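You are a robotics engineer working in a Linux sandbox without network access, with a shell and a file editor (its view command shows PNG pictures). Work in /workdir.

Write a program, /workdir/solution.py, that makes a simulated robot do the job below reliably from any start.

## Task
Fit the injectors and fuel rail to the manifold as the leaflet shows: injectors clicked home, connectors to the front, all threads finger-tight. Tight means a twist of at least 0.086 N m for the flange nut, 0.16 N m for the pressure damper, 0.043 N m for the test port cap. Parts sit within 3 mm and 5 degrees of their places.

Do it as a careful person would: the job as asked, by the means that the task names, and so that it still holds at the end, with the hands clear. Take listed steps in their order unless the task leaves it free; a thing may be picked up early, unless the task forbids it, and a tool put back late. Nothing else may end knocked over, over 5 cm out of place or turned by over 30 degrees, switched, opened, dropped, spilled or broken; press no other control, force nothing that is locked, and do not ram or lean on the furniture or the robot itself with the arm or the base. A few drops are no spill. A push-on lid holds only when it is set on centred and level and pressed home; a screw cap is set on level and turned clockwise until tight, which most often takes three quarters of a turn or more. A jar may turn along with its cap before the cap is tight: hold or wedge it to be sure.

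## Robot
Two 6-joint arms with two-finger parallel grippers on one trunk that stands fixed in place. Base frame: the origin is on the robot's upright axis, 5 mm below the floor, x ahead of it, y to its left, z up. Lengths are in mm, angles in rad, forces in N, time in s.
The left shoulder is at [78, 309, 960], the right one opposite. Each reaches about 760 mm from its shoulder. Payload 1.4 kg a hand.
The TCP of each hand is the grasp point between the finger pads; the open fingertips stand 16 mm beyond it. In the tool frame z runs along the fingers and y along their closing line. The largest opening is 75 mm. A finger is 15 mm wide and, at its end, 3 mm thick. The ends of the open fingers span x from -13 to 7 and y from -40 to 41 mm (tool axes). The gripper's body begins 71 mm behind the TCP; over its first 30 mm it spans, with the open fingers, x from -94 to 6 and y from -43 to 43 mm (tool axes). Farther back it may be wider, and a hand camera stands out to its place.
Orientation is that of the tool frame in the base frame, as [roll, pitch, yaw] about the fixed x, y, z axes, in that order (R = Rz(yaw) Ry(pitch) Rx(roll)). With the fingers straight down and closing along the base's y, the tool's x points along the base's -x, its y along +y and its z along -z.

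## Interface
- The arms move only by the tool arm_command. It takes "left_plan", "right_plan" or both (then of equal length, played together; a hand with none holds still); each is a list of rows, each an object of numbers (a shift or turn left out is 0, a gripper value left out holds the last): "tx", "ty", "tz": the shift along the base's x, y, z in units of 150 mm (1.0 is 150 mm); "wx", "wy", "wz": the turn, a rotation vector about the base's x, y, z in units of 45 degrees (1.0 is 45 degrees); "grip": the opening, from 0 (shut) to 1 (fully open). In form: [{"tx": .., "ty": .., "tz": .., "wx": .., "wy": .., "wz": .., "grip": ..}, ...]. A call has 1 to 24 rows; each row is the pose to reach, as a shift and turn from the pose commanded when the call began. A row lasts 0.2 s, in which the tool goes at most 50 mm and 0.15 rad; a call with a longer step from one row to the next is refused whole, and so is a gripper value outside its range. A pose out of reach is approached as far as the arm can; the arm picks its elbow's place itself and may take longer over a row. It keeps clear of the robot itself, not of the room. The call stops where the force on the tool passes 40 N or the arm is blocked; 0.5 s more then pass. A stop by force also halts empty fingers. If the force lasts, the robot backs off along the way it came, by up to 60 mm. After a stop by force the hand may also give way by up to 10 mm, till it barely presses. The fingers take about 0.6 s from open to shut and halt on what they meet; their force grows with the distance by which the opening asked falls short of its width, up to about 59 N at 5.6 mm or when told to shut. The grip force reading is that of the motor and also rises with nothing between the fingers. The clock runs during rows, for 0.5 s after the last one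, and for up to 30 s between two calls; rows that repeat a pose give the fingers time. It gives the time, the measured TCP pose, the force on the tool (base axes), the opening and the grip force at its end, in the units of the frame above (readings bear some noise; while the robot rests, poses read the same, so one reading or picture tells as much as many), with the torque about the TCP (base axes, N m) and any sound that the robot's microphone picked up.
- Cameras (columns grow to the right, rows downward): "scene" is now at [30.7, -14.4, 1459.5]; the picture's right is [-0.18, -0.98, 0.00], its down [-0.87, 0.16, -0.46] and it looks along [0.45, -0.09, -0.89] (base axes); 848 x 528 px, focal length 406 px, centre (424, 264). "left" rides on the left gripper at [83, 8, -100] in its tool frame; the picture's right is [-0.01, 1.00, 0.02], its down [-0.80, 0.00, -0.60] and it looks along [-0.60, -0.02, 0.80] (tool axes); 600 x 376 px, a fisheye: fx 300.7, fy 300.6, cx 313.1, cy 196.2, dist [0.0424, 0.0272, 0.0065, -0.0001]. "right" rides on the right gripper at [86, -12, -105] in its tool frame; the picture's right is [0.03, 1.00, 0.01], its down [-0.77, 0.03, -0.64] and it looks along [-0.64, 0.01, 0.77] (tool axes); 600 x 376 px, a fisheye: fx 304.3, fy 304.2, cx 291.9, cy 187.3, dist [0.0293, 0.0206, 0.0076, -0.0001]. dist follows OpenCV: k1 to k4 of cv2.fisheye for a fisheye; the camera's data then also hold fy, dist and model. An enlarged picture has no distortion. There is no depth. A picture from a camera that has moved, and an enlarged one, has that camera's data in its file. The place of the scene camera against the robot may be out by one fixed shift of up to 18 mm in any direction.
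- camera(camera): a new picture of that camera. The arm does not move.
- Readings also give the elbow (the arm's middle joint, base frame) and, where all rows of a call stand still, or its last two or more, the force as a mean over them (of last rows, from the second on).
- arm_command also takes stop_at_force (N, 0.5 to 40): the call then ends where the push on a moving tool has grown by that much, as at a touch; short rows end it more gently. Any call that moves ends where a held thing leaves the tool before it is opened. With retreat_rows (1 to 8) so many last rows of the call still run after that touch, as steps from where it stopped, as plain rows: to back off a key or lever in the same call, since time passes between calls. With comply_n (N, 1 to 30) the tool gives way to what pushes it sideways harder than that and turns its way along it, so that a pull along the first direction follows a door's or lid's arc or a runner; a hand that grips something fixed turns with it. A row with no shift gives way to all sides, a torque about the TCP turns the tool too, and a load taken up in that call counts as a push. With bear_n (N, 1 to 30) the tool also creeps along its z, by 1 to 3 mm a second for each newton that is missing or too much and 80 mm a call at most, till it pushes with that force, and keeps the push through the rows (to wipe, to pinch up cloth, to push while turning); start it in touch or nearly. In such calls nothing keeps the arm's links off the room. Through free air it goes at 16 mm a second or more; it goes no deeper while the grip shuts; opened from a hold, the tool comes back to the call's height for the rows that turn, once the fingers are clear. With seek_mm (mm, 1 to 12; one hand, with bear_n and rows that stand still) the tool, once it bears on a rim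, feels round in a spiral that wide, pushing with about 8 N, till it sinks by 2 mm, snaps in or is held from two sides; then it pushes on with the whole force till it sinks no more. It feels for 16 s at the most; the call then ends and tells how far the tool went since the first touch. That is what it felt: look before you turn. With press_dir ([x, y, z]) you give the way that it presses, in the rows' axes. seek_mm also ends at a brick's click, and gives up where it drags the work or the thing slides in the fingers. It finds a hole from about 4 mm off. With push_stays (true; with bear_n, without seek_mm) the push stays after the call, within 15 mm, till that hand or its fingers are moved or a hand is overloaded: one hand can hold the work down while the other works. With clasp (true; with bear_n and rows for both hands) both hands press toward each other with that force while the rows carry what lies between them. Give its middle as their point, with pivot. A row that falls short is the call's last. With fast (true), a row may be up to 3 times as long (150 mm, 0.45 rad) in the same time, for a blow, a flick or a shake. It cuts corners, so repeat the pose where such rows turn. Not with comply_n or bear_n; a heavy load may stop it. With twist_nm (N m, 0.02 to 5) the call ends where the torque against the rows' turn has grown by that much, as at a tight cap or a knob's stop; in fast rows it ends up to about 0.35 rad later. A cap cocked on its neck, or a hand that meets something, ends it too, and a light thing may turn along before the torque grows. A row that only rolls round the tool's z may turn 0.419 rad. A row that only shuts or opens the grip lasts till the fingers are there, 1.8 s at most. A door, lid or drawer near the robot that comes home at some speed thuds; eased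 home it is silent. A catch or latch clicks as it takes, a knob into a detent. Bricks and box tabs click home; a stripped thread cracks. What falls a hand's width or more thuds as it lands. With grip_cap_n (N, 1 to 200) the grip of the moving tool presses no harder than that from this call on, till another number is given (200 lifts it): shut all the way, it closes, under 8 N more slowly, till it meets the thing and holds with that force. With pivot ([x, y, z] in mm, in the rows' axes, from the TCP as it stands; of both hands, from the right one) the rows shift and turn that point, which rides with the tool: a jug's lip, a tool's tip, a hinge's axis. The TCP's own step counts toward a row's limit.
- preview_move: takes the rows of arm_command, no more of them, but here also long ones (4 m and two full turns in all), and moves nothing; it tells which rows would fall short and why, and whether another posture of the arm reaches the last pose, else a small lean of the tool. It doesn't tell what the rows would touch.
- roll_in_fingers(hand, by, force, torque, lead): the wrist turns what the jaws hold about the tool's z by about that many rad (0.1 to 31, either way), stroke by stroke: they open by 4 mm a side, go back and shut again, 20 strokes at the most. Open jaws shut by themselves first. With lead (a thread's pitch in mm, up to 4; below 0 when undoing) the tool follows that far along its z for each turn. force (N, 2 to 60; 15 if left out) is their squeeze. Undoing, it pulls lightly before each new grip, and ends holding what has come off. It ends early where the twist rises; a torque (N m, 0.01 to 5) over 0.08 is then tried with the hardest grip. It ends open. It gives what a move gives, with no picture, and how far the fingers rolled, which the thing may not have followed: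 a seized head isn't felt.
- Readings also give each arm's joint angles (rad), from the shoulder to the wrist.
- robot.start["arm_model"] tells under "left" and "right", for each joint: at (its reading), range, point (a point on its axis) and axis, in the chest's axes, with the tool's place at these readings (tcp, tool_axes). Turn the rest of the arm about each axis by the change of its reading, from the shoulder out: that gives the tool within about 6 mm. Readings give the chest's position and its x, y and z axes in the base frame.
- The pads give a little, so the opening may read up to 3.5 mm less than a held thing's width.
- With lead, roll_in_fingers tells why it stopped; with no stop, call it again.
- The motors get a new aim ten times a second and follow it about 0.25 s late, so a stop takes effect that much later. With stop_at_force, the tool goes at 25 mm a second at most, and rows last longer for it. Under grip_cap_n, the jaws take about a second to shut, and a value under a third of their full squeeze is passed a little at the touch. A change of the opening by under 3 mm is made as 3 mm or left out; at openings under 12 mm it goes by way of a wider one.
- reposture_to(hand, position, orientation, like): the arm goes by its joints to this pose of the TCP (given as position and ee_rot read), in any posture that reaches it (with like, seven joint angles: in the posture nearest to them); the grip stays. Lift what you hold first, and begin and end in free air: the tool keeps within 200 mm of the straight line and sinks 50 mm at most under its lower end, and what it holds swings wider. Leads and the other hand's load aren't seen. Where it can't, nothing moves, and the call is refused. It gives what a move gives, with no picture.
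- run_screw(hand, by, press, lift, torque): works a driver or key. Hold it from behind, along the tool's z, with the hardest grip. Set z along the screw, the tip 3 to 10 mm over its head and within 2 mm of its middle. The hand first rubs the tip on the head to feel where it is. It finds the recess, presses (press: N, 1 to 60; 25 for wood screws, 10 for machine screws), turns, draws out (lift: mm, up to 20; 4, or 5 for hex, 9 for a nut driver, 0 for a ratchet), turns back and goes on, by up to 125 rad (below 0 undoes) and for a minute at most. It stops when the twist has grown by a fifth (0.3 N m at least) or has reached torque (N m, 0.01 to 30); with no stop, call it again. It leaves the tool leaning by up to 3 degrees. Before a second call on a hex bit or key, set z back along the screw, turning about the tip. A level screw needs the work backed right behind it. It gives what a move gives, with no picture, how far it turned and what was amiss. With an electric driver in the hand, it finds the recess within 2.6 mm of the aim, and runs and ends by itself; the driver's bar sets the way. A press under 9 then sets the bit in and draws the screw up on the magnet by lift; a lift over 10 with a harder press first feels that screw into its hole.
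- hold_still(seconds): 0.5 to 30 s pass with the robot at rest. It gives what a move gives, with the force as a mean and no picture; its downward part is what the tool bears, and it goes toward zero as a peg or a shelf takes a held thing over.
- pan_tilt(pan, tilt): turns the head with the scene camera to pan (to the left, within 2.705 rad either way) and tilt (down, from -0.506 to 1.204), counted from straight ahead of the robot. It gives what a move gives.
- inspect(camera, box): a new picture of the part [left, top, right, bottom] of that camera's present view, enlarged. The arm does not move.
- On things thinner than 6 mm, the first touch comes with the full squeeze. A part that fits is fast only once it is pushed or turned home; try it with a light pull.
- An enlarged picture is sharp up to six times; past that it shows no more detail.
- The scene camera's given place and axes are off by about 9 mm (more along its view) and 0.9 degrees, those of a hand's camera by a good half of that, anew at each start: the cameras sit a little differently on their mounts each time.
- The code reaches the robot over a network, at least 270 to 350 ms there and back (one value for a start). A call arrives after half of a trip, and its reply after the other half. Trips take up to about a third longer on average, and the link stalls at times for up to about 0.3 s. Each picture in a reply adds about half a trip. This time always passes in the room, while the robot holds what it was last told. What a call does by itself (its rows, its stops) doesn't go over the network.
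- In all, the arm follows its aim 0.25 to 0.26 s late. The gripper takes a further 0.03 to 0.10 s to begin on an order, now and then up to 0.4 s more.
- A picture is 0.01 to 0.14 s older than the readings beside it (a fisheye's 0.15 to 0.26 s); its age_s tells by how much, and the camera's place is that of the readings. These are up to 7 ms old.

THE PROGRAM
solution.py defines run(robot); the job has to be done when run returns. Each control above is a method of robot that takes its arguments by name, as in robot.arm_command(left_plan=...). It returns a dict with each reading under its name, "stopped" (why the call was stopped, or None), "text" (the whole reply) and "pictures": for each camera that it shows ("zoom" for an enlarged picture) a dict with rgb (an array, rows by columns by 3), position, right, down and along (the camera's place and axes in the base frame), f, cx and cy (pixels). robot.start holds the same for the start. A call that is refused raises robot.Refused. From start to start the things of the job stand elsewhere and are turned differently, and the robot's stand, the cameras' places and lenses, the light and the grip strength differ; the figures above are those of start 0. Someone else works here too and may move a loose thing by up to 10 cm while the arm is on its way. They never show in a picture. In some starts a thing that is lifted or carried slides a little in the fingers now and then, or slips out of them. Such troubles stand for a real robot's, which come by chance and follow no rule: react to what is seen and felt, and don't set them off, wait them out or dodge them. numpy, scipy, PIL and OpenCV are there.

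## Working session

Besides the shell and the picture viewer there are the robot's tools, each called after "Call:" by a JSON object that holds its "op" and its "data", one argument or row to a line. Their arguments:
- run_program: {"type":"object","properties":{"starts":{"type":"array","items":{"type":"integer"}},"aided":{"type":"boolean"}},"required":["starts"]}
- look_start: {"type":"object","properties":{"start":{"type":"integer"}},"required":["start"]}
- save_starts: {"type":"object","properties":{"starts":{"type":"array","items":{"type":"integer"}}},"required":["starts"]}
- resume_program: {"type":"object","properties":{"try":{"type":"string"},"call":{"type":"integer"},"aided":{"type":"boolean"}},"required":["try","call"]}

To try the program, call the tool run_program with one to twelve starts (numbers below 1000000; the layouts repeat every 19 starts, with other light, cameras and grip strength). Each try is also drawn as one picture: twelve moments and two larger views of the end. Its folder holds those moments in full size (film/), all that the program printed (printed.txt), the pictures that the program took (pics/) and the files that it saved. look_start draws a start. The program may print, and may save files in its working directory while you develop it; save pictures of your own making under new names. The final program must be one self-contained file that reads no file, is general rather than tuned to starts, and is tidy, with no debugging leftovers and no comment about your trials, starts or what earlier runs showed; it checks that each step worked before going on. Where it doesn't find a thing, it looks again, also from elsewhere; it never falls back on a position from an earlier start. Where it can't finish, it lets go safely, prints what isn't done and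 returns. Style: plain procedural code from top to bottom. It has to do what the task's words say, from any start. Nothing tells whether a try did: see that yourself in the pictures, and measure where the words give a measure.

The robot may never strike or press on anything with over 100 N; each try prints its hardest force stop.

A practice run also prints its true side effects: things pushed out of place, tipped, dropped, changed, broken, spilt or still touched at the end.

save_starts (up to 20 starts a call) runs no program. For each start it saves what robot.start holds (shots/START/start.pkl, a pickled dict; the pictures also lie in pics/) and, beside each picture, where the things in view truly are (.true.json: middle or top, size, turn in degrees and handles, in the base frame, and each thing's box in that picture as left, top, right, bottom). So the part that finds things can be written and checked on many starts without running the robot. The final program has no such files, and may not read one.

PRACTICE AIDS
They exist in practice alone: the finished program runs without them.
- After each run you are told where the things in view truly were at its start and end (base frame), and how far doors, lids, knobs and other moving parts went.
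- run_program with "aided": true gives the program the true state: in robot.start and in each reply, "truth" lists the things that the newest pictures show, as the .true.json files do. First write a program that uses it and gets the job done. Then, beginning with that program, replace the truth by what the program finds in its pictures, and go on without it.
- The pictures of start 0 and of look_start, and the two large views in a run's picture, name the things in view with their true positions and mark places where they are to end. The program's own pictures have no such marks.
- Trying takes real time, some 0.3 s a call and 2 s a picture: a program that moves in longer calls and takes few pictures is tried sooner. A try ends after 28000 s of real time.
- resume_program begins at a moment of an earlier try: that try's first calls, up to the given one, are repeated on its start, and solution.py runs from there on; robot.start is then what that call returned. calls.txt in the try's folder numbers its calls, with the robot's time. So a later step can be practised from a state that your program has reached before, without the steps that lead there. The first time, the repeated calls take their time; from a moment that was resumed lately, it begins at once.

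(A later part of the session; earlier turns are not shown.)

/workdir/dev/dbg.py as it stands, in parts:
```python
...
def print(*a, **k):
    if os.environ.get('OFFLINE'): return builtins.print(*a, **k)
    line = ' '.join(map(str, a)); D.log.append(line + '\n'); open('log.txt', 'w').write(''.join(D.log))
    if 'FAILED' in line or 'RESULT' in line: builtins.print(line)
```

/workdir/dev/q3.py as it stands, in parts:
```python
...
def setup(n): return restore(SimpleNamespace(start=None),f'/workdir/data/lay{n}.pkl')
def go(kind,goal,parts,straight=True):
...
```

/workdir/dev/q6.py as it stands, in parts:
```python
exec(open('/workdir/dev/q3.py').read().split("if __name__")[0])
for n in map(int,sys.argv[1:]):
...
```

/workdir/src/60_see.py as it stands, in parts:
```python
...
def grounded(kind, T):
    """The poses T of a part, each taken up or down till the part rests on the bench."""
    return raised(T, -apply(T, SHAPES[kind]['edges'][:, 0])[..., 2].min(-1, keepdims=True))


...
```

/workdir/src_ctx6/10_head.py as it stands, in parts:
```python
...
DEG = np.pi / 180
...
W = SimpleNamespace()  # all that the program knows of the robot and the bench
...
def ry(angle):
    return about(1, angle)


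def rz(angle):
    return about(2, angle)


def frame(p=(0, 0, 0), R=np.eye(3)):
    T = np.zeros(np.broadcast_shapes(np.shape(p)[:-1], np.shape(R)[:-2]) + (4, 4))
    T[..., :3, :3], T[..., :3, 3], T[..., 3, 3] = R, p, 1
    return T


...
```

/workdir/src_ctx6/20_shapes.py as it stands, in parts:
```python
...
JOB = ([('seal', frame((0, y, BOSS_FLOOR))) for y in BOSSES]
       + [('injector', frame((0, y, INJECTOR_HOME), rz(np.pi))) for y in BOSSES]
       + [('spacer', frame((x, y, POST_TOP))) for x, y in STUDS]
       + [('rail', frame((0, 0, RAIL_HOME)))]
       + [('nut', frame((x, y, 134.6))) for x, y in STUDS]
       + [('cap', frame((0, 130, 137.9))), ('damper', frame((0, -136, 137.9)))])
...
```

```bash
cd /workdir && cat src/70_plan.py
```

```text
# ---------------------------------------------------------------- choosing grips

AZIMUTHS = np.arange(36) * 10 * DEG
TILTS = np.r_[-44:-30:6, -24:16:8, 16:65:4] * DEG
TOOL_AXES = rz(AZIMUTHS) @ ry(-TILTS)[:, None] @ DOWN
# The holds of each kind: how far up the part the fingertips end, how far from the fingers' flat edge its axis runs,
# the opening to come with, and what the hold costs.
HOLDS = {'seal': [(5, 4.5, 33, 0), (6, 4, 28, 0.4)],
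         'injector': [(55.5, 4.5, 27, 0), (55.5, 4.5, 21, 0.3)],
         'spacer': [(11, 4.5, 30, 0), (16, 4, 25, 0.4)],
         'nut': [(3.6, 4.5, 27, 0), (3.6, 4, 23, 0.4)],
         'cap': [(5.5, 4.5, 26, 0), (8, 4, 21, 0.4)],
         'damper': [(17, 4.5, 51, 0), (25, 4, 44, 0.6)],
         'rail': [(18, 4.5 + y, 36, (y / 40) ** 2) for y in range(-50, 51, 10)]}
GRIPPED = {'seal': (16.5, 23), 'injector': (10.5, 14.7), 'spacer': (16.3, 19.5), 'nut': (11, 15.2), 'cap': (12.5, 15.5), 'damper': (32.5, 40),
           'rail': (20, 23.5)}  # the openings at which a part is properly held
FORCES = {'seal': 7, 'injector': 200, 'spacer': 40, 'nut': 40, 'cap': 40, 'damper': 200, 'rail': 200}
# What an azimuth costs: a nut is best held by its flats, an injector with its connector toward the camera, the rail only across.
BY_AZIMUTH = {'nut': np.resize([0, 0.5, 1.5, 2.5, 1.5, 0.5], 36), 'injector': np.clip(0.3 + np.cos(AZIMUTHS), 0, 1),
              'rail': np.where(np.arange(36) % 18 == 9, 0, np.inf)}
HOVER = {'seal': 8, 'injector': 23, 'spacer': 45, 'rail': 20, 'nut': 14, 'cap': 13, 'damper': 14}  # how far over its place a part is lined up
THREADS = {'nut': (1.25, 0.15), 'cap': (1.0, 0.11), 'damper': (1.5, 0.22)}  # pitch, and the twist that tells of the seat
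# Where along its axis a part can be pinched, and its radius there.
WAISTS = {'seal': [(3, 11), (9, 11)], 'injector': [(27, 10.6), (60, 7)], 'spacer': [(3, 9.4), (12.5, 9.4), (22, 9.4)], 'nut': [(1.5, 8.6), (8, 7.4)],
          'cap': [(3, 7.4), (13, 7.4)], 'damper': [(5, 11.9), (22, 19.6), (32, 19)], 'rail': []}
OPEN_BENCH = grid_of_frames((-150, -100, -50, 5, 60), np.arange(-440, 441, 40), [0])


def grips(kind):
    """The tool's frames in a part's frame, by hold, tilt and azimuth."""
    frames = np.array([frame(-TOOL_AXES @ (7 - edge, 0, PAD[2]), TOOL_AXES) for _, edge, _, _ in HOLDS[kind]])
    frames[..., 2, 3] += np.array(HOLDS[kind])[:, :1, None] - apply(frames, [(7, 0, 16), (-3, 0, 16)])[..., 2].min(-1)
    return frames


def pose_costs(T, kind, width, things, lift, least=-1.5):
    """For each hand, the cost of the poses T, which it comes to from above and lifts straight up from, with at least so much room."""
    ways = [(T, width), (raised(T, lift), width), (withdrawn(T, 14), width), (withdrawn(T, 35), width), (T, min(width, GRIPPED[kind][0] + 2))]
    lean, tilt = np.arcsin(np.clip(T[..., 2, 1], -1, 1)), np.arccos(np.clip(-T[..., 2, 2], -1, 1))
    cost = np.array([np.max([strain(hand, way) for way, _ in ways[:4]], axis=0) + (0 if hand in W.hands else np.inf) for hand in SIDE])
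    cost += np.where(abs(lean) < 0.5, 8 * lean ** 2 + tilt ** 2 + (tilt > 0.93), np.inf)
    for way, opened in ways if things is not None else []:
        reached, room = (cost < np.inf).any(0), np.zeros(cost.shape)
        room[:, reached] = clearance(hand_points(opened), way[reached], things)
        for k, hand in enumerate(SIDE):
            room[k, reached] = np.minimum(room[k, reached], clearance(WRIST, wrist_frame(hand, way[reached]), things))
        cost += np.where(room > least, np.maximum(0, 1 - room / 4) ** 2 / 2 + np.maximum(0, -room), np.inf)
    return cost


def grip_costs(kind, T, things, lift=25):
    """The costs of holding a part at T among things, by hand, hold, tilt and azimuth."""
    extra = BY_AZIMUTH.get(kind, np.zeros(36))
    cost = np.zeros((2, len(HOLDS[kind])) + TOOL_AXES.shape[:2]) + extra
    for k, (G, (_, _, width, price)) in enumerate(zip(grips(kind), HOLDS[kind])):
        cost[:, k][..., extra < np.inf] += pose_costs(T @ G[:, extra < np.inf], kind, width, things, lift) + price
    return cost


def stroke_costs(kind, seat, things):
    """The costs of clockwise strokes of a third and of half a turn, by the grip that they begin with."""
    cost = grip_costs(kind, seat, things, 22) - BY_AZIMUTH.get(kind, 0)
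    return np.array([np.max([np.roll(cost, k, -1) for k in range(steps + 1)], axis=0) + 18 / steps - 1 for steps in (12, 18)])


def goal_costs(kind, goal, things):
    """The costs of the grips with which a part is fitted."""
    return stroke_costs(kind, goal, things).min(0) if kind in THREADS else grip_costs(kind, goal, things, max(22, HOVER[kind] + 10))


def best_carry(part, source, target, place, onward):
    """The cheapest grip that suits both ends of a carry; onward is the further cost of each turn about its axis that the part may arrive with."""
    total = np.array([source + np.roll(target, -turn, -1) + onward[turn] for turn in range(36)])
    turn, hand, hold, tilt, azimuth = np.unravel_index(total.argmin(), total.shape)
    return SimpleNamespace(part=part, cost=total.min(), hand=list(SIDE)[hand], grip=grips(part.kind)[hold, tilt, azimuth],
                           width=HOLDS[part.kind][hold][2], place=place @ frame(R=rz(AZIMUTHS[turn])), final=False, pinch=False, nudged=None)


def resting_places(part, things):
    """Where a part can be put down, to be taken again with another grip."""
    if part.kind == 'rail':
        return [frame(RAIL_STAND)]
    if part.kind == 'injector':
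        places = [(x, y, 5) for x, y in RACK_HOLES] + [(0, y, INJECTOR_HOME + 1) for y in BOSSES]
        others = [other.T[:3, 3] for other in W.parts if other.kind == 'injector' and other is not part and other.T is not None]
        return [frame(place) for place in places if all(norm(other - place) > 20 for other in others)]
    return list(OPEN_BENCH[room_beside(part.kind, OPEN_BENCH, things) > 18])


def room_beside(kind, T, things):
    """The room between things and a part on the bench, at each of the poses T."""
    posts = np.array(POSTS[kind])[:, :4]
    return clearance(posts, frame(UP * 60, np.diag([1, 1, 0])) @ T, things + (0, 0, 0, 0, 0, 60))


def free_turns(kind, place, things):
    """No cost for each turn about its axis with which a part has room at a place, an infinite one for the others."""
    if kind != 'injector':
        return np.where((AZIMUTHS == 0) | (kind != 'rail'), 0, np.inf)
    return np.where(clearance(np.array([(22, 0, 47, 9.0)]), place @ frame(R=rz(AZIMUTHS)), things) > 2, 0, np.inf)


def shunning(part, T):
    """The further cost of the poses T for being like those in which a part has been tried in vain."""
    return sum(2 * (np.einsum('...ij,ij', T[..., :3, :3], tried[:3, :3]) > 2.8) for tried in part.shunned)


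def plan_carry(part, goal, target, straight=True):
    """The first carry of the cheapest way of a part to its goal, where its grips cost target: straight there, or by a resting place."""
    kind, things = part.kind, obstacles([part])
    source = grip_costs(kind, part.T, things)
    cramped = on_bench(part) and source.min() > grip_costs(kind, part.T, None).min() + 2
    source += shunning(part, part.T @ grips(kind))
    arrival = np.where(straight & ((AZIMUTHS == 0) | (kind not in ('injector', 'rail'))), 0, np.inf)
    best = best_carry(part, source, target, goal, arrival)
    best.final = True
    ending = target if kind == 'injector' else target.min(-1, keepdims=True)

    def by_way_of(place, among):
        there = grip_costs(kind, place, among)
        onward = np.array([(np.roll(there, -turn, -1) + ending).min() for turn in range(36)])
        return best_carry(part, source, there, place, np.minimum(onward, 12) + 1.5 + free_turns(kind, place, things))

    if best.cost > source.min() + target.min() + 1.8:
        for least, place in sorted(((by_way_of(place, None).cost, place) for place in resting_places(part, things)), key=lambda entry: entry[0])[:14]:
            if least + 0.2 < best.cost:
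                best = min(best, by_way_of(place, things), key=lambda carry: carry.cost)
    best.cramped = cramped
    return best


def best_pinch(part, things, waist, tilts):
    """The cheapest pinch of a part at a waist, with the hand's tilt in a range; the hand may lean sideways too."""
    axis, point, width = part.T[:3, 2], apply(part.T, UP * waist[0]), 2 * waist[1] + 7
    low, high = np.array([(-np.pi, -0.49, tilts[0], 2, 3), (np.pi, 0.49, tilts[1], 6, 9)])  # azimuth, lean, tilt, and the bite from edge and tip
    X = W.random.uniform(low, high, (6000, 5))
    for scatter in (0.04, 0.02, 0.01, 0):
        T = frame(point, rz(X[:, 0]) @ rx(X[:, 1]) @ ry(-X[:, 2]) @ DOWN) @ frame(np.c_[X[:, 3] - 7, 0 * X[:, 3], X[:, 4] - 16])
        across = np.flatnonzero(abs(T[:, :3, 1] @ axis) < (1 if axis[2] > 0.9 else 0.12))[:2000]
        X, T = X[across], T[across]
        tips = apply(inv(part.T) @ T, hand_points(width)[:120, :3])
        own = np.min([(tips @ planes[:, :3].T + planes[:, 3]).max(-1).min(-1) for planes, _, _ in SHAPES[part.kind]['solids']], axis=0)
        cost = pose_costs(T, part.kind, width, things, 25, -8) + 5 / X[:, 3] + 10 / X[:, 4] + np.maximum(0, 2 - own) + shunning(part, T)
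        kept = X[np.argsort(cost.min(0))[:15]]
        X = np.r_[kept, np.clip(np.repeat(kept, 30, 0) + W.random.normal(size=(450, 5)) * scatter * (3, 2, 2, 30, 40), low, high)]
    hand, k = np.unravel_index(cost.argmin(), cost.shape)
    return SimpleNamespace(part=part, cost=cost.min(), hand=list(SIDE)[hand], grip=inv(part.T) @ T[k], width=width, final=False, pinch=True, nudged=None)


def choose_landing(carry, things):
    """Gives a pinch the place in the open where it ends, with the part rolled toward upright if that can be done."""
    part, lean = carry.part, lean_of(carry.part.T)
    leans = W.random.choice([lean] if lean < 20 or part.kind == 'injector' else [lean, 0, 12, 24, 90, 105], 1500)
    hinge = unit(np.cross(UP, np.cross((part.T @ carry.grip)[:3, 1], UP)))
    rolls = leans * DEG * W.random.choice((-1, 1), len(leans)) - np.arctan2(np.cross(UP, part.T[:3, 2]) @ hinge, part.T[2, 2])
    R = rz(W.random.choice(AZIMUTHS, len(leans))) @ Rotation.from_rotvec(np.outer(rolls * (leans != lean), hinge)).as_matrix() @ part.T[:3, :3]
    poses = grounded(part.kind, W.random.choice(OPEN_BENCH, len(leans)) @ frame(-R[:, :, 2] * SIZES[part.kind][1] / 2, R))
    cost = pose_costs(poses @ carry.grip, part.kind, carry.width, things, 25, -4)[list(SIDE).index(carry.hand)] + leans / 8 - min(lean, 90) / 8
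    cost += np.where(room_beside(part.kind, poses, things) > 18, 0, np.inf) + (leans > 20) * np.maximum(0, -poses[:, 0, 3] / 50)
    if part.kind == 'injector':
        best = np.argsort(cost)[:30]
        poses, cost = poses[best], cost[best] + [min(8, grip_costs(part.kind, T, things).min()) for T in poses[best]]
    carry.place, carry.cost = poses[cost.argmin()], carry.cost + cost.min()
    return carry


def plan_shifts(part):
    """The carries that take a part by a pinch from a cramped place, or from a pose that no proper grip suits."""
    things, waists, upward = obstacles([part]), WAISTS[part.kind], part.T[2, 2]
    return [choose_landing(best_pinch(part, things, waist, tilts), things)
            for waist in (waists[-1:] if upward > 0.9 else waists[:1] if upward < -0.9 else waists)
            for tilts in ([(-0.8, 1.1)] if upward > 0.9 or part.kind == 'injector' else [(-0.8, -0.5), (-0.5, 0.85), (0.85, 1.1)])]


def plan_nudges(part):
    """The carries of an injector whose nozzle, reaching deeper than the fingers do, is to push a part out of a corner."""
    things, middle, ways = obstacles([part]), middle_of(part) * (1, 1, 0), rz(AZIMUTHS)[:, :, 0]
    starts, ends = frame(middle + UP * 10 - ways * (SIZES[part.kind][0] + 8)), frame(40 * ways) @ part.T
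    room = np.minimum(clearance(np.array([(0, 0, 3, 5), (0, 0, 30, 13.0)]), starts, things), room_beside(part.kind, ends, things))
    pushers = [other for other in W.parts if other.kind == 'injector' and other is not part and other.T is not None and not other.home]
    if room.max() < 0 or not pushers:
        return
    k = min(np.flatnonzero(room >= 0), key=lambda k: min(12, grip_costs(part.kind, ends[k], things).min()) - norm(ends[k, :3, 3] - MIDDLE) / 50)
    stages = starts[k], frame(43 * ways[k]) @ starts[k]
    target, turns = (np.maximum(*(costs('injector', T, things) for T in stages)) for costs in (grip_costs, free_turns))
    for pusher in pushers:
        carry = best_carry(pusher, grip_costs('injector', pusher.T, obstacles([pusher])), target, starts[k], turns + 10)
        carry.nudged, carry.push = part, 43 * ways[k]
        yield carry


def plan_next(parts, goal, straight):
    """The next carry that takes one of some parts toward a goal, or, unless it is to go there straight, into the open."""
    def cheapest(carries):
        return min(carries, key=lambda carry: carry.cost)

    there = [part for part in parts if norm(part.T[:2, 3] - goal[:2, 3]) < 25]
    target = goal_costs(parts[0].kind, goal, obstacles(parts))
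    carry = first = cheapest(plan_carry(part, goal, target, straight) for part in there or parts)
    if first.cramped or carry.cost > 12:
        carry = cheapest([carry, *plan_shifts(first.part)])
    if first.cramped and carry.cost > 15:
        carry = cheapest([carry, *plan_nudges(first.part)])
    DEBUG('carry', carry)
    if carry.cost == np.inf:
        raise Trouble(f'there is no grip for the {carry.part.kind}')
    return carry
```

```bash
cd /workdir && cat src/80_handle.py src/85_fit.py src/90_run.py; cat dev/q3.py dev/q3s.py
```

```text
# ---------------------------------------------------------------- handling a part

def lose(part, where, why, fallen=True):
    part.T, W.lost_at, W.fallen = None, where, fallen
    raise Trouble(f'the {part.kind} {why}')


def in_sight(hand, part, T):
    return shares_seen(hand, T[None], body_points(part.kind, part.T), scenery(at=middle_of(part)), 1)[0] > 0.45


def look_again(carry):
    """Has a fresh look at a part before it is taken. Tells whether it still stands as the carry was planned for."""
    part, hand, planned = carry.part, carry.hand, carry.part.T @ carry.grip
    if in_sight(hand, part, withdrawn(planned, 35)):
        travel(hand, withdrawn(planned, 35), carry.width)
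        take_bearings(hand, middle_of(part))
    else:
        hand = face(body_points(part.kind, part.T), [hand]) or face(body_points(part.kind, part.T))
    lean = 5 if lean_of(part.T) > 4 else 0.4 if on_bench(part) else 1.5
    if hand and not locate(hand, part, (5, 5, 0.7), lean):
        lose(part, middle_of(part), 'is no longer where it was', lean_of(part.T) > 20)
    change = gap(planned, part.T @ carry.grip)
    before, now = room_for(carry.hand, hand_points(carry.width), np.array([planned, part.T @ carry.grip]), obstacles([part]))
    return norm(change[:3]) < 7 and norm(change[3:]) < 6 * DEG and now > min(before - 1.2, 2) and strain(carry.hand, part.T @ carry.grip) < np.inf


def check_grip(hand):
    part = W.held[hand]
    if opening(hand) < part.width - 4:
        W.held[hand] = None
        lose(part, apply(tool(hand), PAD), 'is not between the fingers')


def bear(hand, force, way=0, **options):
    """Pushes down with a force, or pulls up with one below zero, after a free way of so many mm."""
    command('arm_command', **{hand + '_plan': [row(np.zeros(6))] * int(5 + way / 2.6)}, bear_n=abs(force), press_dir=[0, 0, -np.sign(force).item()], **options)
    DEBUG('tell', hand, f'bear {force} {options}')
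    if W.held[hand]:
        check_grip(hand)


def tip_height(T, width):
    return apply(T, hand_points(width)[:, :3])[:, 2].min()


def feel_bench(hand):
    """Learns how high a hand is by setting its fingertips on the bench."""
    free = push(hand)[2]
    bear(hand, 4, 9)
    error, drift, up = tip_height(tool(hand), opening(hand)) + 1.5, drift_of(hand)[:3], tool(hand)[2, :3]
    DEBUG('feel', hand, error, push(hand)[2] - free)
    if abs(error) < 6:
        W.x[drift] -= 0.7 * up * error


def take_hold(carry):
    """Goes down around a part and shuts the hand on it."""
    part, hand = carry.part, carry.hand
    T = part.T @ carry.grip
    part.shunned.append(T)
    if norm(gap(tool(hand), withdrawn(T, 35))[:3]) > 15 or abs(opening(hand) - carry.width) > 3:
        travel(hand, withdrawn(T, 35), carry.width)
        take_bearings(hand, middle_of(part))
    there = glide(hand, withdrawn(T, 12), 2) and glide(hand, T, 1)
    sunk = obstacles([part]) + (0, 0, 0, 0, 0, tip_height(T, carry.width))
    if there and part.kind in LOW and on_bench(part) and not carry.pinch and room_for(hand, hand_points(carry.width), T, sunk) > 0.5:
        feel_bench(hand)
        there = glide(hand, T, 0.8)
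    if there and in_sight(hand, part, T) and locate(hand, part, (2.5, 2.5, 0.25), 1, 0.25) and norm(gap(tool(hand), part.T @ carry.grip)[:3]) > 1.5:
        there = glide(hand, frame((part.T @ carry.grip)[:3, 3], T[:3, :3]), 0.8)
    if not there:
        glide(hand, withdrawn(T, 35), 5)
        raise Trouble(f'the hand was stopped short of the {part.kind}')
    set_jaws(hand, 0, min(FORCES[part.kind], 25 if carry.pinch else 200))
    DEBUG('tell', hand, 'shut')
    least, most = (carry.width - 14, carry.width) if carry.pinch else GRIPPED[part.kind]
    if not least < opening(hand) < most:
        set_jaws(hand, carry.width)
        glide(hand, withdrawn(T, 35), 5)
        raise Trouble(f'the fingers did not get a proper hold of the {part.kind}')
    part.in_hand = inv(tool(hand)) @ part.T
    if not carry.pinch:  # the jaws set it square and centre it
        axis = part.in_hand[:3, 2]
        part.in_hand = twist(np.r_[0, 0, 0, np.cross(axis, unit(axis * (1, 0, 1)))], PAD) @ part.in_hand
        part.in_hand[1, 3] = 0
    part.T, part.gripped, part.width, part.carry, W.held[hand] = None, part.in_hand, opening(hand), carry, part


def lift(hand, height):
    free = glide(hand, raised(tool(hand), height), 5)
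    check_grip(hand)
    if not free:
        raise Trouble(f'the {W.held[hand].kind} does not come up')
    W.held[hand].clicked = False


def squared(kind, T, place):
    """A part's pose at a place; a round one keeps the turn that it has at T."""
    return place if kind in ('injector', 'rail') else frame(place[:3, 3], rz(heading(T[:3, 0])))


def sits_at(kind, T, place, mm, degrees, over=0):
    """Whether a part at T is within so many mm and degrees of a place, or of a point up to so far over it."""
    error = gap(squared(kind, T, place), T)
    error[2] -= np.clip(error[2], 0, over)
    return norm(error[:3]) < mm and norm(error[3:]) < degrees * DEG


def line_up(hand, place):
    """Brings the held part upright over a place, by sight, coming down a little with each correction."""
    part = W.held[hand]
    for k in range(7):
        check_grip(hand)
        take_bearings(hand, place[:3, 3])
        if not locate_in_hand(hand) and part.kind != 'seal':
            raise Trouble(f'the {part.kind} sits badly in the fingers')
        wanted = raised(squared(part.kind, held_pose(hand), place), HOVER[part.kind])
        error = gap(held_pose(hand), wanted)
        DEBUG('hover', error)
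        if norm(error[:2]) < 0.6 + 0.2 * k and abs(error[2]) < 8 and norm(error[3:]) < (0.35 if part.kind == 'rail' else 1.1) * (1 + k / 6) * DEG:
            return
        if not glide(hand, raised(wanted, max(0, 5 - 2.5 * k)) @ inv(part.in_hand), 0.7):
            break
    lift(hand, 15)
    raise Trouble(f'the {part.kind} could not be lined up')


def lower(hand, place):
    """Lowers the held part to a place, and feels for the way in if it stops short. Tells whether it is down."""
    kind = W.held[hand].kind
    force = 10 if kind == 'rail' else 5
    bear(hand, force, max(0, held_pose(hand)[2, 3] - place[2, 3]))
    if held_pose(hand)[2, 3] > place[2, 3] + (1 if kind == 'seal' else 1.8) and place[2, 3] > 0:
        bear(hand, force + 1, seek_mm=3)
    return held_pose(hand)[2, 3] < place[2, 3] + (2.5 if place[2, 3] > 0 else 5)


def stroke(hand, start, seat, angle, rise=0.0, step=0.13, **options):
    """Turns a hand from the pose start about the upright through a seat. Tells whether nothing stopped it."""
    shares = np.linspace(0, 1, int(np.ceil(abs(angle) / step - 0.2)) + 1)[1:]
    return follow(hand, [joints_for(hand, twist(np.r_[0, 0, rise, 0, 0, angle] * share, seat[:3, 3]) @ start) for share in shares], **options)


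def start_thread(hand, seat):
    """Sets the held part on its thread and gives it a first turn. Tells whether it holds against a light pull."""
    bear(hand, 4, max(0, held_pose(hand)[2, 3] - seat[2, 3]))
    if held_pose(hand)[2, 3] > seat[2, 3] + HOVER[W.held[hand].kind] - 5.5:
        bear(hand, 4, seek_mm=2)
    start = tool(hand)
    stroke(hand, start, seat, -120 * DEG, bear_n=3, press_dir=[0, 0, -1])
    DEBUG('tell', hand, 'first stroke')
    before = tool(hand)
    bear(hand, -3)
    if tool(hand)[2, 3] < before[2, 3] + 2.5:
        return True
    glide(hand, raised(before, 12), 3)
    stroke(hand, tool(hand), seat, wrap(heading(start[:3, 1]) - heading(before[:3, 1])))
    return False


def set_down(hand, place, threaded=False):
    """Takes the held part to a place; one that is nearly there is only set straight."""
    part, settle = W.held[hand], start_thread if threaded else lower
    if sits_at(part.kind, held_pose(hand), place, 3, 25, HOVER[part.kind] - 3):
        straight = raised(squared(part.kind, held_pose(hand), place), held_pose(hand)[2, 3] - place[2, 3])
        if glide(hand, straight @ inv(part.in_hand), 1) and settle(hand, place):
            return
    lift(hand, 25)
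    travel(hand, raised(place @ inv(part.in_hand), HOVER[part.kind] + 10))
    if part.carry.pinch:
        glide(hand, raised(place @ inv(part.in_hand), 10))
        bear(hand, 3, 14)
        return
    for _ in range(3):
        line_up(hand, place)
        if settle(hand, place):
            return
        lift(hand, place[2, 3] + HOVER[part.kind] + 10 - held_pose(hand)[2, 3])
    raise Trouble(f'the {part.kind} does not go into its place')


def let_go(hand, place):
    """Opens a hand, draws it up and sees how the part stands."""
    part, T = W.held[hand], held_pose(hand)
    if part.kind != 'seal':
        bear(hand, 1)
    W.held[hand] = None
    set_jaws(hand, part.carry.width)
    if part.carry.pinch:
        glide(hand, raised(tool(hand), 25), 4)
        find_again(part, place)
    else:
        part.T = raised(squared(part.kind, T, place), max(0, T[2, 3] - place[2, 3]) * (place[2, 3] > 0))
        glide(hand, raised(part.T @ inv(part.in_hand), 22), 4)
        look_over(hand, part)


def find_again(part, T):
    """Looks for a part that has been left at about T, any way up."""
    part.T = None
    look_closely(part, T, True)
    if part.T is None:
        lose(part, middle_of(part, T), 'is not where it was left')


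def look_over(hand, part):
    take_bearings(hand, middle_of(part))
    mm, lean = ((4, 4, 0.7), 0.4 if lean_of(part.T) < 20 else 5) if on_bench(part) else (2, 5 if part.kind == 'seal' else 2)
    if not locate(hand, part, mm, lean, 0.5):
        lose(part, middle_of(part), 'did not stay where it was put')
    DEBUG('check', part)


def put_aside(hand):
    """Puts the held part down at a resting place near by."""
    part, things = W.held[hand], obstacles()
    place = part.carry.place
    if not part.carry.pinch:
        places = resting_places(part, things)
        poses = np.array(places)[:, None] @ frame(R=rz(AZIMUTHS))
        cost = pose_costs(poses @ inv(part.in_hand), part.kind, part.carry.width, things, HOVER[part.kind] + 10, -3)[list(SIDE).index(hand)]
        cost += [free_turns(part.kind, place, things) for place in places] + norm(poses[..., :3, 3] - tool(hand)[:3, 3], axis=-1) / 300
        cost += 3 * (norm(poses[..., :2, 3] - place[:2, 3], axis=-1) < 5)
        if cost.min() == np.inf:
            raise Trouble(f'there is nowhere to put the {part.kind}')
        place = poses[np.unravel_index(cost.argmin(), cost.shape)]
    set_down(hand, place)
    let_go(hand, place)


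def nudge(carry):
    """Pushes a part out of its corner with the held injector, and puts the injector back."""
    hand, start = carry.hand, carry.place @ inv(carry.part.in_hand)
    lift(hand, 25)
    travel(hand, raised(start, 33))
    line_up(hand, carry.place)
    if not glide(hand, start, 1):
        lift(hand, 25)
        raise Trouble(f'the injector does not get down beside the {carry.nudged.kind}')
    follow(hand, [joints_for(hand, frame(share * carry.push) @ start) for share in np.linspace(0, 1, 16)[1:]])
    DEBUG('tell', hand, 'nudged')
    carry.nudged.T = frame(carry.push) @ carry.nudged.T
    put_aside(hand)
    find_again(carry.nudged, carry.nudged.T)


def lay_down(hand):
    """Lays the held part on the open bench, whichever way up it is."""
    part, T = W.held[hand], tool(hand)
    points = carried_points(hand, opening(hand))
    poses = OPEN_BENCH[:, None] @ frame(R=rz(AZIMUTHS)) @ frame(UP * (15 + T[2, 3] - apply(T, points[:, :3])[:, 2].min()), T[:3, :3])
    cost = strain(hand, poses) - room_for(hand, points, poses, obstacles())
    travel(hand, poses[np.unravel_index(cost.argmin(), cost.shape)])
    bear(hand, 3, 25)
    set_jaws(hand, opening(hand) + 14)
    W.held[hand] = None
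    glide(hand, withdrawn(tool(hand), 35), 5)
    lose(part, apply(tool(hand), PAD), 'had to be laid down')


# ---------------------------------------------------------------- the steps of the job

def bring(parts, goal, straight=True):
    """Takes the handiest of some parts to a goal, or only out into the open, and gives the carry that did it."""
    for _ in range(8):
        carry = plan_next(parts, goal, straight)
        parts = [carry.nudged or carry.part]
        if not look_again(carry):
            continue
        take_hold(carry)
        if carry.nudged:
            nudge(carry)
            continue
        set_down(carry.hand, carry.place, carry.final and carry.part.kind in THREADS)
        carry.part.shunned = []
        if not carry.final:
            let_go(carry.hand, carry.place)
        if carry.final or not straight:
            return carry
    raise Trouble(f'the {parts[0].kind} did not get to its place')


def click_home(hand):
    for force in (14, 20, 26, 30, 30):
        if not W.held[hand].clicked:
            bear(hand, force)
    if not W.held[hand].clicked:
        raise Trouble('the injector did not click')


def press_flat(hand, part, goal):
    """Presses with the shut fingertips on the high side of a seal, for as long as it sits askew."""
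    for force in (8, 12, 16, 16):
        if norm(part.T[:2, 3] - goal[:2, 3]) > 3 or (lean_of(part.T) < 3 and part.T[2, 3] < goal[2, 3] + 1.8):
            return
        point = apply(part.T, UP * 12) - 8 * unit(part.T[:3, 2] * (1, 1, 0))
        corner = (1 - 5 * np.clip(5 * TOOL_AXES[..., 2, :1], -1, 1)) * TOOL_AXES[..., 0] + 16 * TOOL_AXES[..., 2]
        poses = frame(point - corner, TOOL_AXES).reshape(-1, 4, 4)
        cost = sum(pose_costs(raised(poses, height), 'seal', width, obstacles([part]), 20)[list(SIDE).index(hand)] for height, width in ((-3, 0), (16, 33)))
        T = poses[np.argmin(cost + rows_apart(poses, tool(hand)) / 5)]
        travel(hand, raised(T, 16))
        set_jaws(hand, 0, 10)
        take_bearings(hand, point)
        if glide(hand, raised(T, 6), 0.8):
            bear(hand, force, 8)
        glide(hand, raised(T, 18), 4)
        set_jaws(hand, 33)
        look_over(hand, part)


def look_for(kind, goal):
    """Looks for the parts of a kind that have got lost: at their goal, if they were last near it, then all about."""
    if missing(kind) and W.fallen and norm(W.lost_at[:2] - goal[:2, 3]) < 60:
        part, hand = missing(kind)[0], face(body_points(kind, goal))
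        for height in np.arange(0, HOVER[kind] - 4, 4) if hand else []:
            part.T = raised(goal, height)
            if locate(hand, part, (1, 1, 2), 4, least=0.42):
                break
            part.T = None
    if missing(kind):
        survey(W.lost_at, W.fallen)
        W.fallen = True


def fit_part(kind, goal):
    """Fits a part of a kind, and gives it."""
    look_for(kind, goal)
    parts = [part for part in W.parts if part.kind == kind and part.T is not None and not part.home]
    if not parts:
        raise Trouble(f'no {kind} is to be found')
    carry = bring(parts, goal)
    part = carry.part
    if kind == 'injector':
        click_home(carry.hand)
    let_go(carry.hand, goal)
    if kind == 'seal':
        press_flat(carry.hand, part, goal)
    if kind not in THREADS and not sits_at(kind, part.T, goal, 3, 5 if kind == 'seal' else 3.5):
        raise Trouble(f'the {kind} does not sit right')
    part.home = True
    return part


def fetch_early(part, goal):
    """Brings a part out into the open if it would be hard to take once the assembly has grown."""
    look_for(part.kind, goal)
    if part.T is not None:
        assembly = [SimpleNamespace(kind=kind, T=T) for kind, T in JOB[:[kind for kind, _ in JOB].index(part.kind)]]
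        alone, now, later = (grip_costs(part.kind, part.T, things).min() for things in (None, obstacles([part]), obstacles([part], assembly)))
        if later > min(now, alone + 2) + 0.8:
            bring([part], goal, False)


def tighten(part, seat):
    """Runs a started part down its thread, stroke by stroke, till it no longer follows the fingers."""
    kind, (pitch, limit) = part.kind, THREADS[part.kind]
    costs = stroke_costs(kind, seat, obstacles([part]))
    long, side, hold, tilt, azimuth = np.unravel_index(costs.argmin(), costs.shape)
    hand, grip, width, span = list(SIDE)[side], grips(kind)[hold, tilt, azimuth], HOLDS[kind][hold][2], (120 + 60 * long) * DEG

    def pose(angle):
        return frame((*seat[:2, 3], max(seat[2, 3], part.T[2, 3])), rz(-angle)) @ grip

    def reached():
        return span / 2 - wrap(heading(tool(hand)[:3, 1]) - heading(pose(span / 2)[:3, 1]))

    travel(hand, raised(pose(0), 20), width)
    stops = 0
    for count in range(40):
        if count % 3 == 0 or stops:
            take_bearings(hand, seat[:3, 3])
            part.T = frame((*seat[:2, 3], part.T[2, 3]), rz(heading(part.T[:3, 0])))
            if not locate(hand, part, (0.15, 0.15, 2), 0.2):
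                raise Trouble(f'the {kind} is not to be seen on its thread')
            DEBUG('check', part)
        begin = wrap(AZIMUTHS[azimuth] - heading(part.T[:3, 0]) - 22 * DEG, 60 * DEG) + 22 * DEG if kind == 'nut' else 0
        glide(hand, pose(begin), 1.2)
        set_jaws(hand, 0, FORCES[kind])
        if opening(hand) < GRIPPED[kind][0]:
            raise Trouble(f'the fingers missed the {kind}')
        begin = reached()
        stopped = not stroke(hand, pose(begin), seat, begin - span, (begin - span) * pitch / (2 * np.pi), twist_nm=limit)
        turned = reached() - begin
        DEBUG('tell', hand, f'stroke {count} from {begin / DEG:.0f} turned {turned / DEG:.0f}')
        part.T = twist(np.r_[0, 0, -turned * pitch / (2 * np.pi), 0, 0, -turned], seat[:3, 3]) @ part.T
        if stopped and part.T[2, 3] > seat[2, 3] + 2:
            stopped, limit = False, 1.15 * limit
        stops = (stops + 1 if turned < 35 * DEG else 1) if stopped else 0
        if stops >= 2:  # the wrist eases back after a stop on twist, so the last turn is made without one
            stroke(hand, tool(hand), seat, -25 * DEG, step=0.07)
            DEBUG('tell', hand, 'finish')
        set_jaws(hand, width)
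        if stops >= 2:
            glide(hand, raised(tool(hand), 25), 5)
            return
        stroke(hand, pose(reached()), seat, reached())
    raise Trouble(f'the {kind} does not get tight')


def free_hands():
    """After a trouble, puts down what the hands hold."""
    for hand in SIDE:
        if W.held[hand]:
            check_grip(hand)
            put_aside(hand)
        elif W.reading[hand + '_grip_force'] > 3:
            set_jaws(hand, opening(hand) + 10)


def insist(step, *arguments):
    """Does a step, anew after each trouble."""
    for _ in range(6):
        try:
            free_hands()
            return step(*arguments)
        except Trouble as trouble:
            print('Trouble:', trouble)
            DEBUG('trouble', trouble)
    raise Trouble('a step went wrong too often')


def get_ready(robot):
    """Finds the bench, learns the arms' errors and looks for the parts."""
    W.robot, W.reading, W.lenses = robot, robot.start, dict(robot.start['pictures'])
    W.head = stated_pose(W.lenses['scene'])
    W.mounts = {hand: inv(read_pose(hand)) @ stated_pose(W.lenses[hand]) for hand in SIDE}
    W.x, W.P = np.r_[450, 0, 743, np.zeros(7), ARM_MEAN, ARM_MEAN], np.diag(STATE_SPREAD ** 2)
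    W.parts = [SimpleNamespace(kind=kind, T=None, home=False, clicked=False, shunned=[]) for kind, _ in JOB]
    W.held, W.slack = dict.fromkeys(SIDE), dict.fromkeys(SIDE, 0)
    W.leaflet, W.lost_at, W.fallen, W.random = frame((240, 0, 0)), MIDDLE, False, np.random.default_rng(0)
    for hand in SIDE:
        park(hand)
    find_manifold()
    W.leaflet = find_leaflet({**W.lenses['scene'], 'T': eye('scene')})
    W.hands = [hand for hand in SIDE if calibrate(hand)]
    if not W.hands:
        raise Trouble('neither hand gets a view of the manifold')
    survey(MIDDLE)


def clear_away():
    """Leaves both hands empty and folded away."""
    for hand in SIDE:
        for step in (put_aside, lay_down, park):
            try:
                if W.held[hand] or step is park:
                    step(hand)
            except Trouble as trouble:
                print('Trouble:', trouble)


def run(robot):
    to_do = list(JOB)
    try:
        get_ready(robot)
        for kind, goal in JOB:
            if len(to_do) == len(JOB) - len(BOSSES):
                for part in W.parts:
                    if part.kind not in ('seal', 'injector', 'rail'):
                        insist(fetch_early, part, dict(JOB)[part.kind])
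            part = insist(fit_part, kind, goal)
            if kind in THREADS:
                insist(tighten, part, goal)
            to_do.pop(0)
            DEBUG('done', len(JOB) - len(to_do))
    except Trouble as trouble:
        print('Giving up:', trouble)
    clear_away()
    print('Not fitted: ' + ', '.join(kind for kind, _ in to_do) if to_do else 'All parts are fitted.')
exec(open('/workdir/dev/lib.py').read())
def DEBUG(*a): pass
def setup(n): return restore(SimpleNamespace(start=None),f'/workdir/data/lay{n}.pkl')
def go(kind,goal,parts,straight=True):
    out=[kind[:3]]
    for k in range(5):
        try: c=plan_next(parts,goal,straight)
        except Trouble: part=parts[0]; out.append(f'FAIL{part.T[:2,3]}'); part.T=goal if straight else frame((-160,300,0)); break
        part=c.nudged or c.part; parts=[part]
        out.append(f"[{c.cost:.1f}]{c.hand[0]}{c.width:.0f}/{180-lean_of(c.part.T@c.grip):.0f}/{180-lean_of(c.place@c.grip):.0f}" + ('' if c.final else f"{'N' if c.nudged else '#' if c.pinch else '@'}{c.place[0,3]:.0f},{c.place[1,3]:.0f}")+(f'L{lean_of(c.place):.0f}' if c.pinch else ''))
        if c.nudged: part.T=frame(c.push*0.93)@part.T; out.append(str(part.T[:2,3].round())); continue
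        part.T=c.place if lean_of(c.place)>30 or not c.pinch else frame(c.place[:3,3]*(1,1,0))
        if c.final or not straight: break
    part.home=straight; print(' '.join(out),end=' | ',flush=True)
if __name__=='__main__':
  for n in map(int,sys.argv[1:]):
    setup(n); W.random=np.random.default_rng(0); print(n,end=': '); t0=time.time()
    print('src',[(p.kind[:3],round(c,1)) for p in W.parts for c in [float(grip_costs(p.kind,p.T,obstacles([p])).min())] if c>2.5])
    for k,(kind,goal) in enumerate(JOB):
        if k==4:
            for part in W.parts:
                if part.kind in ('seal','injector','rail'): continue
                assembly=[SimpleNamespace(kind=a,T=T) for a,T in JOB[:[a for a,_ in JOB].index(part.kind)]]
                alone,now,later=(grip_costs(part.kind,part.T,t).min() for t in (None,obstacles([part]),obstacles([part],assembly)))
                if later>min(now,alone+2)+0.8: print('early',end=' '); go(part.kind,dict(JOB)[part.kind],[part],False)
        go(kind,goal,[p for p in W.parts if p.kind==kind and not p.home])
    print(round(time.time()-t0),'s')
import sys,re
for l in sys.stdin:
    if 'src' in l or '|' not in l: print(l.strip())
    else: print('    ',[s.strip() for s in l.split('|') if 'FAIL' in s or 'early' in s or '#' in s or any(float(c)>4 for c in re.findall(r'\[([\d.]+|inf)\]',s))], l.count('@'), l.split('|')[-1].strip())
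```

```bash
cd /workdir && cat mk.sh fin.sh dev/lib.py dev/dbg_run.py; echo; (timeout 550 python dev/q3.py 0 14 2 > /tmp/q_a.txt 2>&1 &); timeout 550 python dev/q3.py 10 12 8 > /tmp/q_b.txt 2>&1; sleep 15; cat /tmp/q_[ab].txt | python dev/q3s.py
```

```text
#!/bin/bash
# development build: src + debugging helpers + the given python statements
cd /workdir && (cat src/[1-9]*.py dev/dbg.py dev/dbg_run.py; for a in "$@"; do if [ -f "$a" ]; then cat "$a"; else echo "$a"; fi; done) > solution.py && python -m py_compile solution.py && wc -l solution.py
#!/bin/bash
# final build: src without the DEBUG lines
cd /workdir && cat src/[1-9]*.py | grep -v "^ *DEBUG(" > solution.py && python -m py_compile solution.py && wc -l solution.py && ! grep -n DEBUG solution.py
import os; os.environ["OFFLINE"]="1"
import glob,json
for f in sorted(glob.glob('/workdir/src/[1-8]*.py'))+['/workdir/dev/dbg.py']: exec(compile(open(f).read(),f,'exec'))
import sys; sys.path.insert(0,'/workdir/dev')
from mont import mont
def loadpic(path):
    c=json.load(open(path[:-4]+'.json')); c['rgb']=cv2.imread(path)[:,:,::-1].copy(); c['T']=stated_pose(c); return c
def drawn(pic,shape,solids=(),gain=1.4,spacing=5,im=None,col=(0,255,0)):
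    if im is None: im=np.ascontiguousarray(np.clip(pic['rgb'][:,:,::-1]*float(gain),0,255).astype(np.uint8))
    P=outline(shape,pic,solids,spacing)[0]
    if len(P):
        for u,v in project(pic,P): im[int(round(v)),int(round(u))]=col
    return im
def survey_data(n):
    restore(SimpleNamespace(start=None),f'/workdir/data/cal{n}.pkl')
    d=pickle.load(open(f'/workdir/data/survey{n}.pkl','rb'))
    for p in d['pics']: p['rgb']=cv2.imdecode(p.pop('jpg'),1)
    return d


real_run, real_ready = run, get_ready
def get_ready(robot):
    if RESUME:
        restore(robot, RESUME); return
    D.M = true_bench(robot.start['truth']) if 'truth' in robot.start else None
    real_ready(Counting(robot)); show_state(D.M)
    say('HANDS', W.hands)
    for part in W.parts: say(part.kind, *([part.T[:3, 3], round(lean_of(part.T)), 'yaw', round(heading(part.T[:3, 0]) / DEG), truth_of(part)] if part.T is not None else ['MISSING']))
    checkpoint('00')
class Enough(Exception): pass
real_DEBUG = DEBUG
def DEBUG(what, *a):
    if what != 'done': return real_DEBUG(what, *a)
    checkpoint(f'{a[0]:02d}')
    if a[0] >= LAST: raise Enough()
real_insist = insist
def insist(step, *a):
    if RESUME and step is not fetch_early and [g is a[1] for _, g in JOB].index(True) < FIRST or step is fetch_early and FIRST > 4: return None
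    if len(D.troubles) > MOST_TROUBLES: raise Trouble('too many troubles for a test')
    return real_insist(step, *a)
def run(robot):
    import traceback
    try: real_run(robot)
    except Enough: pass
    except Exception as e: say('FAILED', repr(e), [f'{f.name}:{f.lineno}' for f in traceback.extract_tb(e.__traceback__)][1:])
    try:
        pic = snap('scene', np.array([0, 0, 90.]), 280); cv2.imwrite('s_end.jpg', np.clip(pic['rgb'][:, :, ::-1] * 1.4, 0, 255).astype(np.uint8))
        for part in W.parts:
            if part.home: say('END', part.kind, part.T[:3, 3], truth_of(part))
    except Exception as e: say('no end picture', repr(e))
    checkpoint('end'); say('RESULT home', sum(p.home for p in W.parts), 'real', round(time.time() - D.t0), 'cpu', round(time.process_time()), 'robot', W.reading['time'], 'troubles', len(D.troubles))
RESUME, FIRST, LAST, MOST_TROUBLES = None, 0, 99, 12

0: src [('spa', inf)]
     ['early spa [12.7]l27/52/52N123,36 [166.  72.] [11.8]l26/51/51#-150,-120L0'] 1 49 s
14: src [('inj', inf)]
     ['inj [5.1]l21/6/6#0,364L96 [6.0]l27/33/64@0,-132 [0.3]r27/8/8'] 3 55 s
2: src []
     ['inj [4.2]l27/28/28@-50,245 [0.4]r27/24/24', 'inj [5.4]l27/46/44@-50,245 [0.5]r27/24/24'] 5 53 s
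10: src [('spa', inf)]
     ['early spa [12.6]r27/40/40N117,-100 [ 127. -157.] [4.4]r25/38/38@-100,-240'] 3 55 s
12: src [('dam', inf), ('cap', 4.5)]
     ['early dam [13.0]r45/41/41#5,-240L0', 'early cap [6.8]l22/33/33#-150,-280L0'] 1 45 s
8: src [('spa', 5.7), ('inj', inf), ('nut', inf)]
     ['early spa [8.6]r26/58/58#-100,360L0', 'early nut [7.5]r22/33/33#-50,-360L0', 'early cap [5.2]r26/24/24@-150,120', 'inj [4.2]l28/11/11#8,404L92 [2.8]l27/28/64'] 3 60 s
```

```bash
cd /workdir && cat > dev/q7.py <<'EOF'
exec(open('/workdir/dev/q3.py').read().split("if __name__")[0])
for n in map(int,sys.argv[1:]):
    rnd=np.random.default_rng(n)
    for kind,tilts in (('seal',[90]),('spacer',[90]),('nut',[106,180]),('cap',[90,180]),('damper',[76,101,180])):
        for tilt in tilts:
            setup(n); W.random=np.random.default_rng(0); t0=time.time()
            k=[a for a,_ in JOB].index(kind)
            for p,(a,T) in list(zip(W.parts,JOB))[:k]: p.T=T; p.home=True
            part=W.parts[k]
            xy=[(-150,250),(-100,-300),(-170,0)][rnd.integers(3)]
            part.T=grounded(kind,frame((*xy,0),rz(rnd.uniform(0,6.28))@ry(tilt*DEG)@rz(30*DEG)))
            print(n,tilt,xy,end=' '); go(kind,JOB[k][1],[part]); print(round(time.time()-t0))
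EOF
(timeout 550 python dev/q7.py 4 > /tmp/q_a.txt 2>&1 &); timeout 550 python dev/q7.py 9 > /tmp/q_b.txt 2>&1; sleep 15; cat /tmp/q_[ab].txt
```

```text
4 90 (-170, 0) sea [11.0]l27/0/0N-160,-10 [-205.   20.] FAIL[-204.63   19.99] | 14
4 90 (-170, 0) spa [3.9]l28/12/12#79,369L90 [3.4]l27/42/48 | 12
4 106 (-170, 0) nut [7.2]l24/42/43#2,-236L105 [-2.8]r22/29/52#59,-438L24 [3.0]r22/0/0#5,-440L0 [3.1]r22/0/0#60,-440L0 [3.1]r22/0/0#-100,-160L0 | 22
4 180 (-150, 250) nut [6.6]l24/29/46#1,443L105 [3.3]l22/0/15#55,359L90 [2.8]l22/1/1#57,324L90 [2.8]l24/0/0#55,401L90 [2.8]l22/0/0#57,324L90 | 29
4 90 (-100, -300) cap [3.3]r22/0/0#62,-288L90 [3.3]r22/1/1#7,-432L90 [7.0]r26/34/56@-100,160 [0.3]l26/8/8 | 24
4 180 (-170, 0) cap [6.1]l22/29/46#-2,-236L105 [-2.8]r22/29/52#3,-443L24 [1.7]r26/0/0@-150,-160 [0.2]l26/8/8 | 17
4 76 (-150, 250) dam [5.4]r30/36/44 | 1
4 101 (-100, -300) dam [3.3]r26/5/5#72,-362L101 [-4.5]r26/49/40#-148,-322L14 [0.3]r30/16/16 | 16
4 180 (-170, 0) dam [5.0]r26/49/26#63,-428L105 [-4.5]r26/49/32#5,-395L25 [0.2]r30/16/16 | 17
9 90 (-100, -300) sea [-3.7]r29/49/29#-150,-241L13 [0.6]r33/16/16 | 8
9 90 (-170, 0) spa [6.7]l28/43/43#-17,469L90 [5.2]l27/28/64 | 9
9 106 (-170, 0) nut [3.4]r24/0/16#3,-365L90 [-5.0]r22/29/49#-150,159L12 [3.0]l22/0/0#5,400L0 [3.1]l22/0/0#-150,240L0 [3.1]l22/0/0#5,440L0 | 23
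9 180 (-170, 0) nut [6.5]r24/29/46#56,-436L105 [3.3]r24/0/15#57,-436L90 [2.8]r24/0/0#57,-284L90 [2.9]r24/0/0#5,-235L90 [-4.9]r22/29/49#-100,279L12 | 28
9 90 (-170, 0) cap [3.1]r46/1/1#42,-314L90 [1.9]r45/0/0#2,-338L90 [3.9]r51/35/56 | 20
9 180 (-170, 0) cap [6.3]l31/49/26#56,378L105 [2.0]l45/2/17#46,428L90 [2.0]l46/6/6#42,356L90 [2.0]l46/5/5#42,366L90 [2.0]l46/5/5#42,356L90 | 42
9 76 (-170, 0) dam [3.7]r22/18/18#1,-446L76 [1.9]r26/32/44 | 7
9 101 (-100, -300) dam [-5.3]r22/29/48#58,-437L24 [0.1]r26/8/8 | 15
9 180 (-170, 0) dam [6.8]r22/29/46#54,-435L105 [4.3]r22/1/1#54,-445L105 [3.8]r22/0/15#52,-240L90 [3.3]r22/0/0#55,-234L90 [-3.3]r22/30/49#-100,158L13 | 29
```

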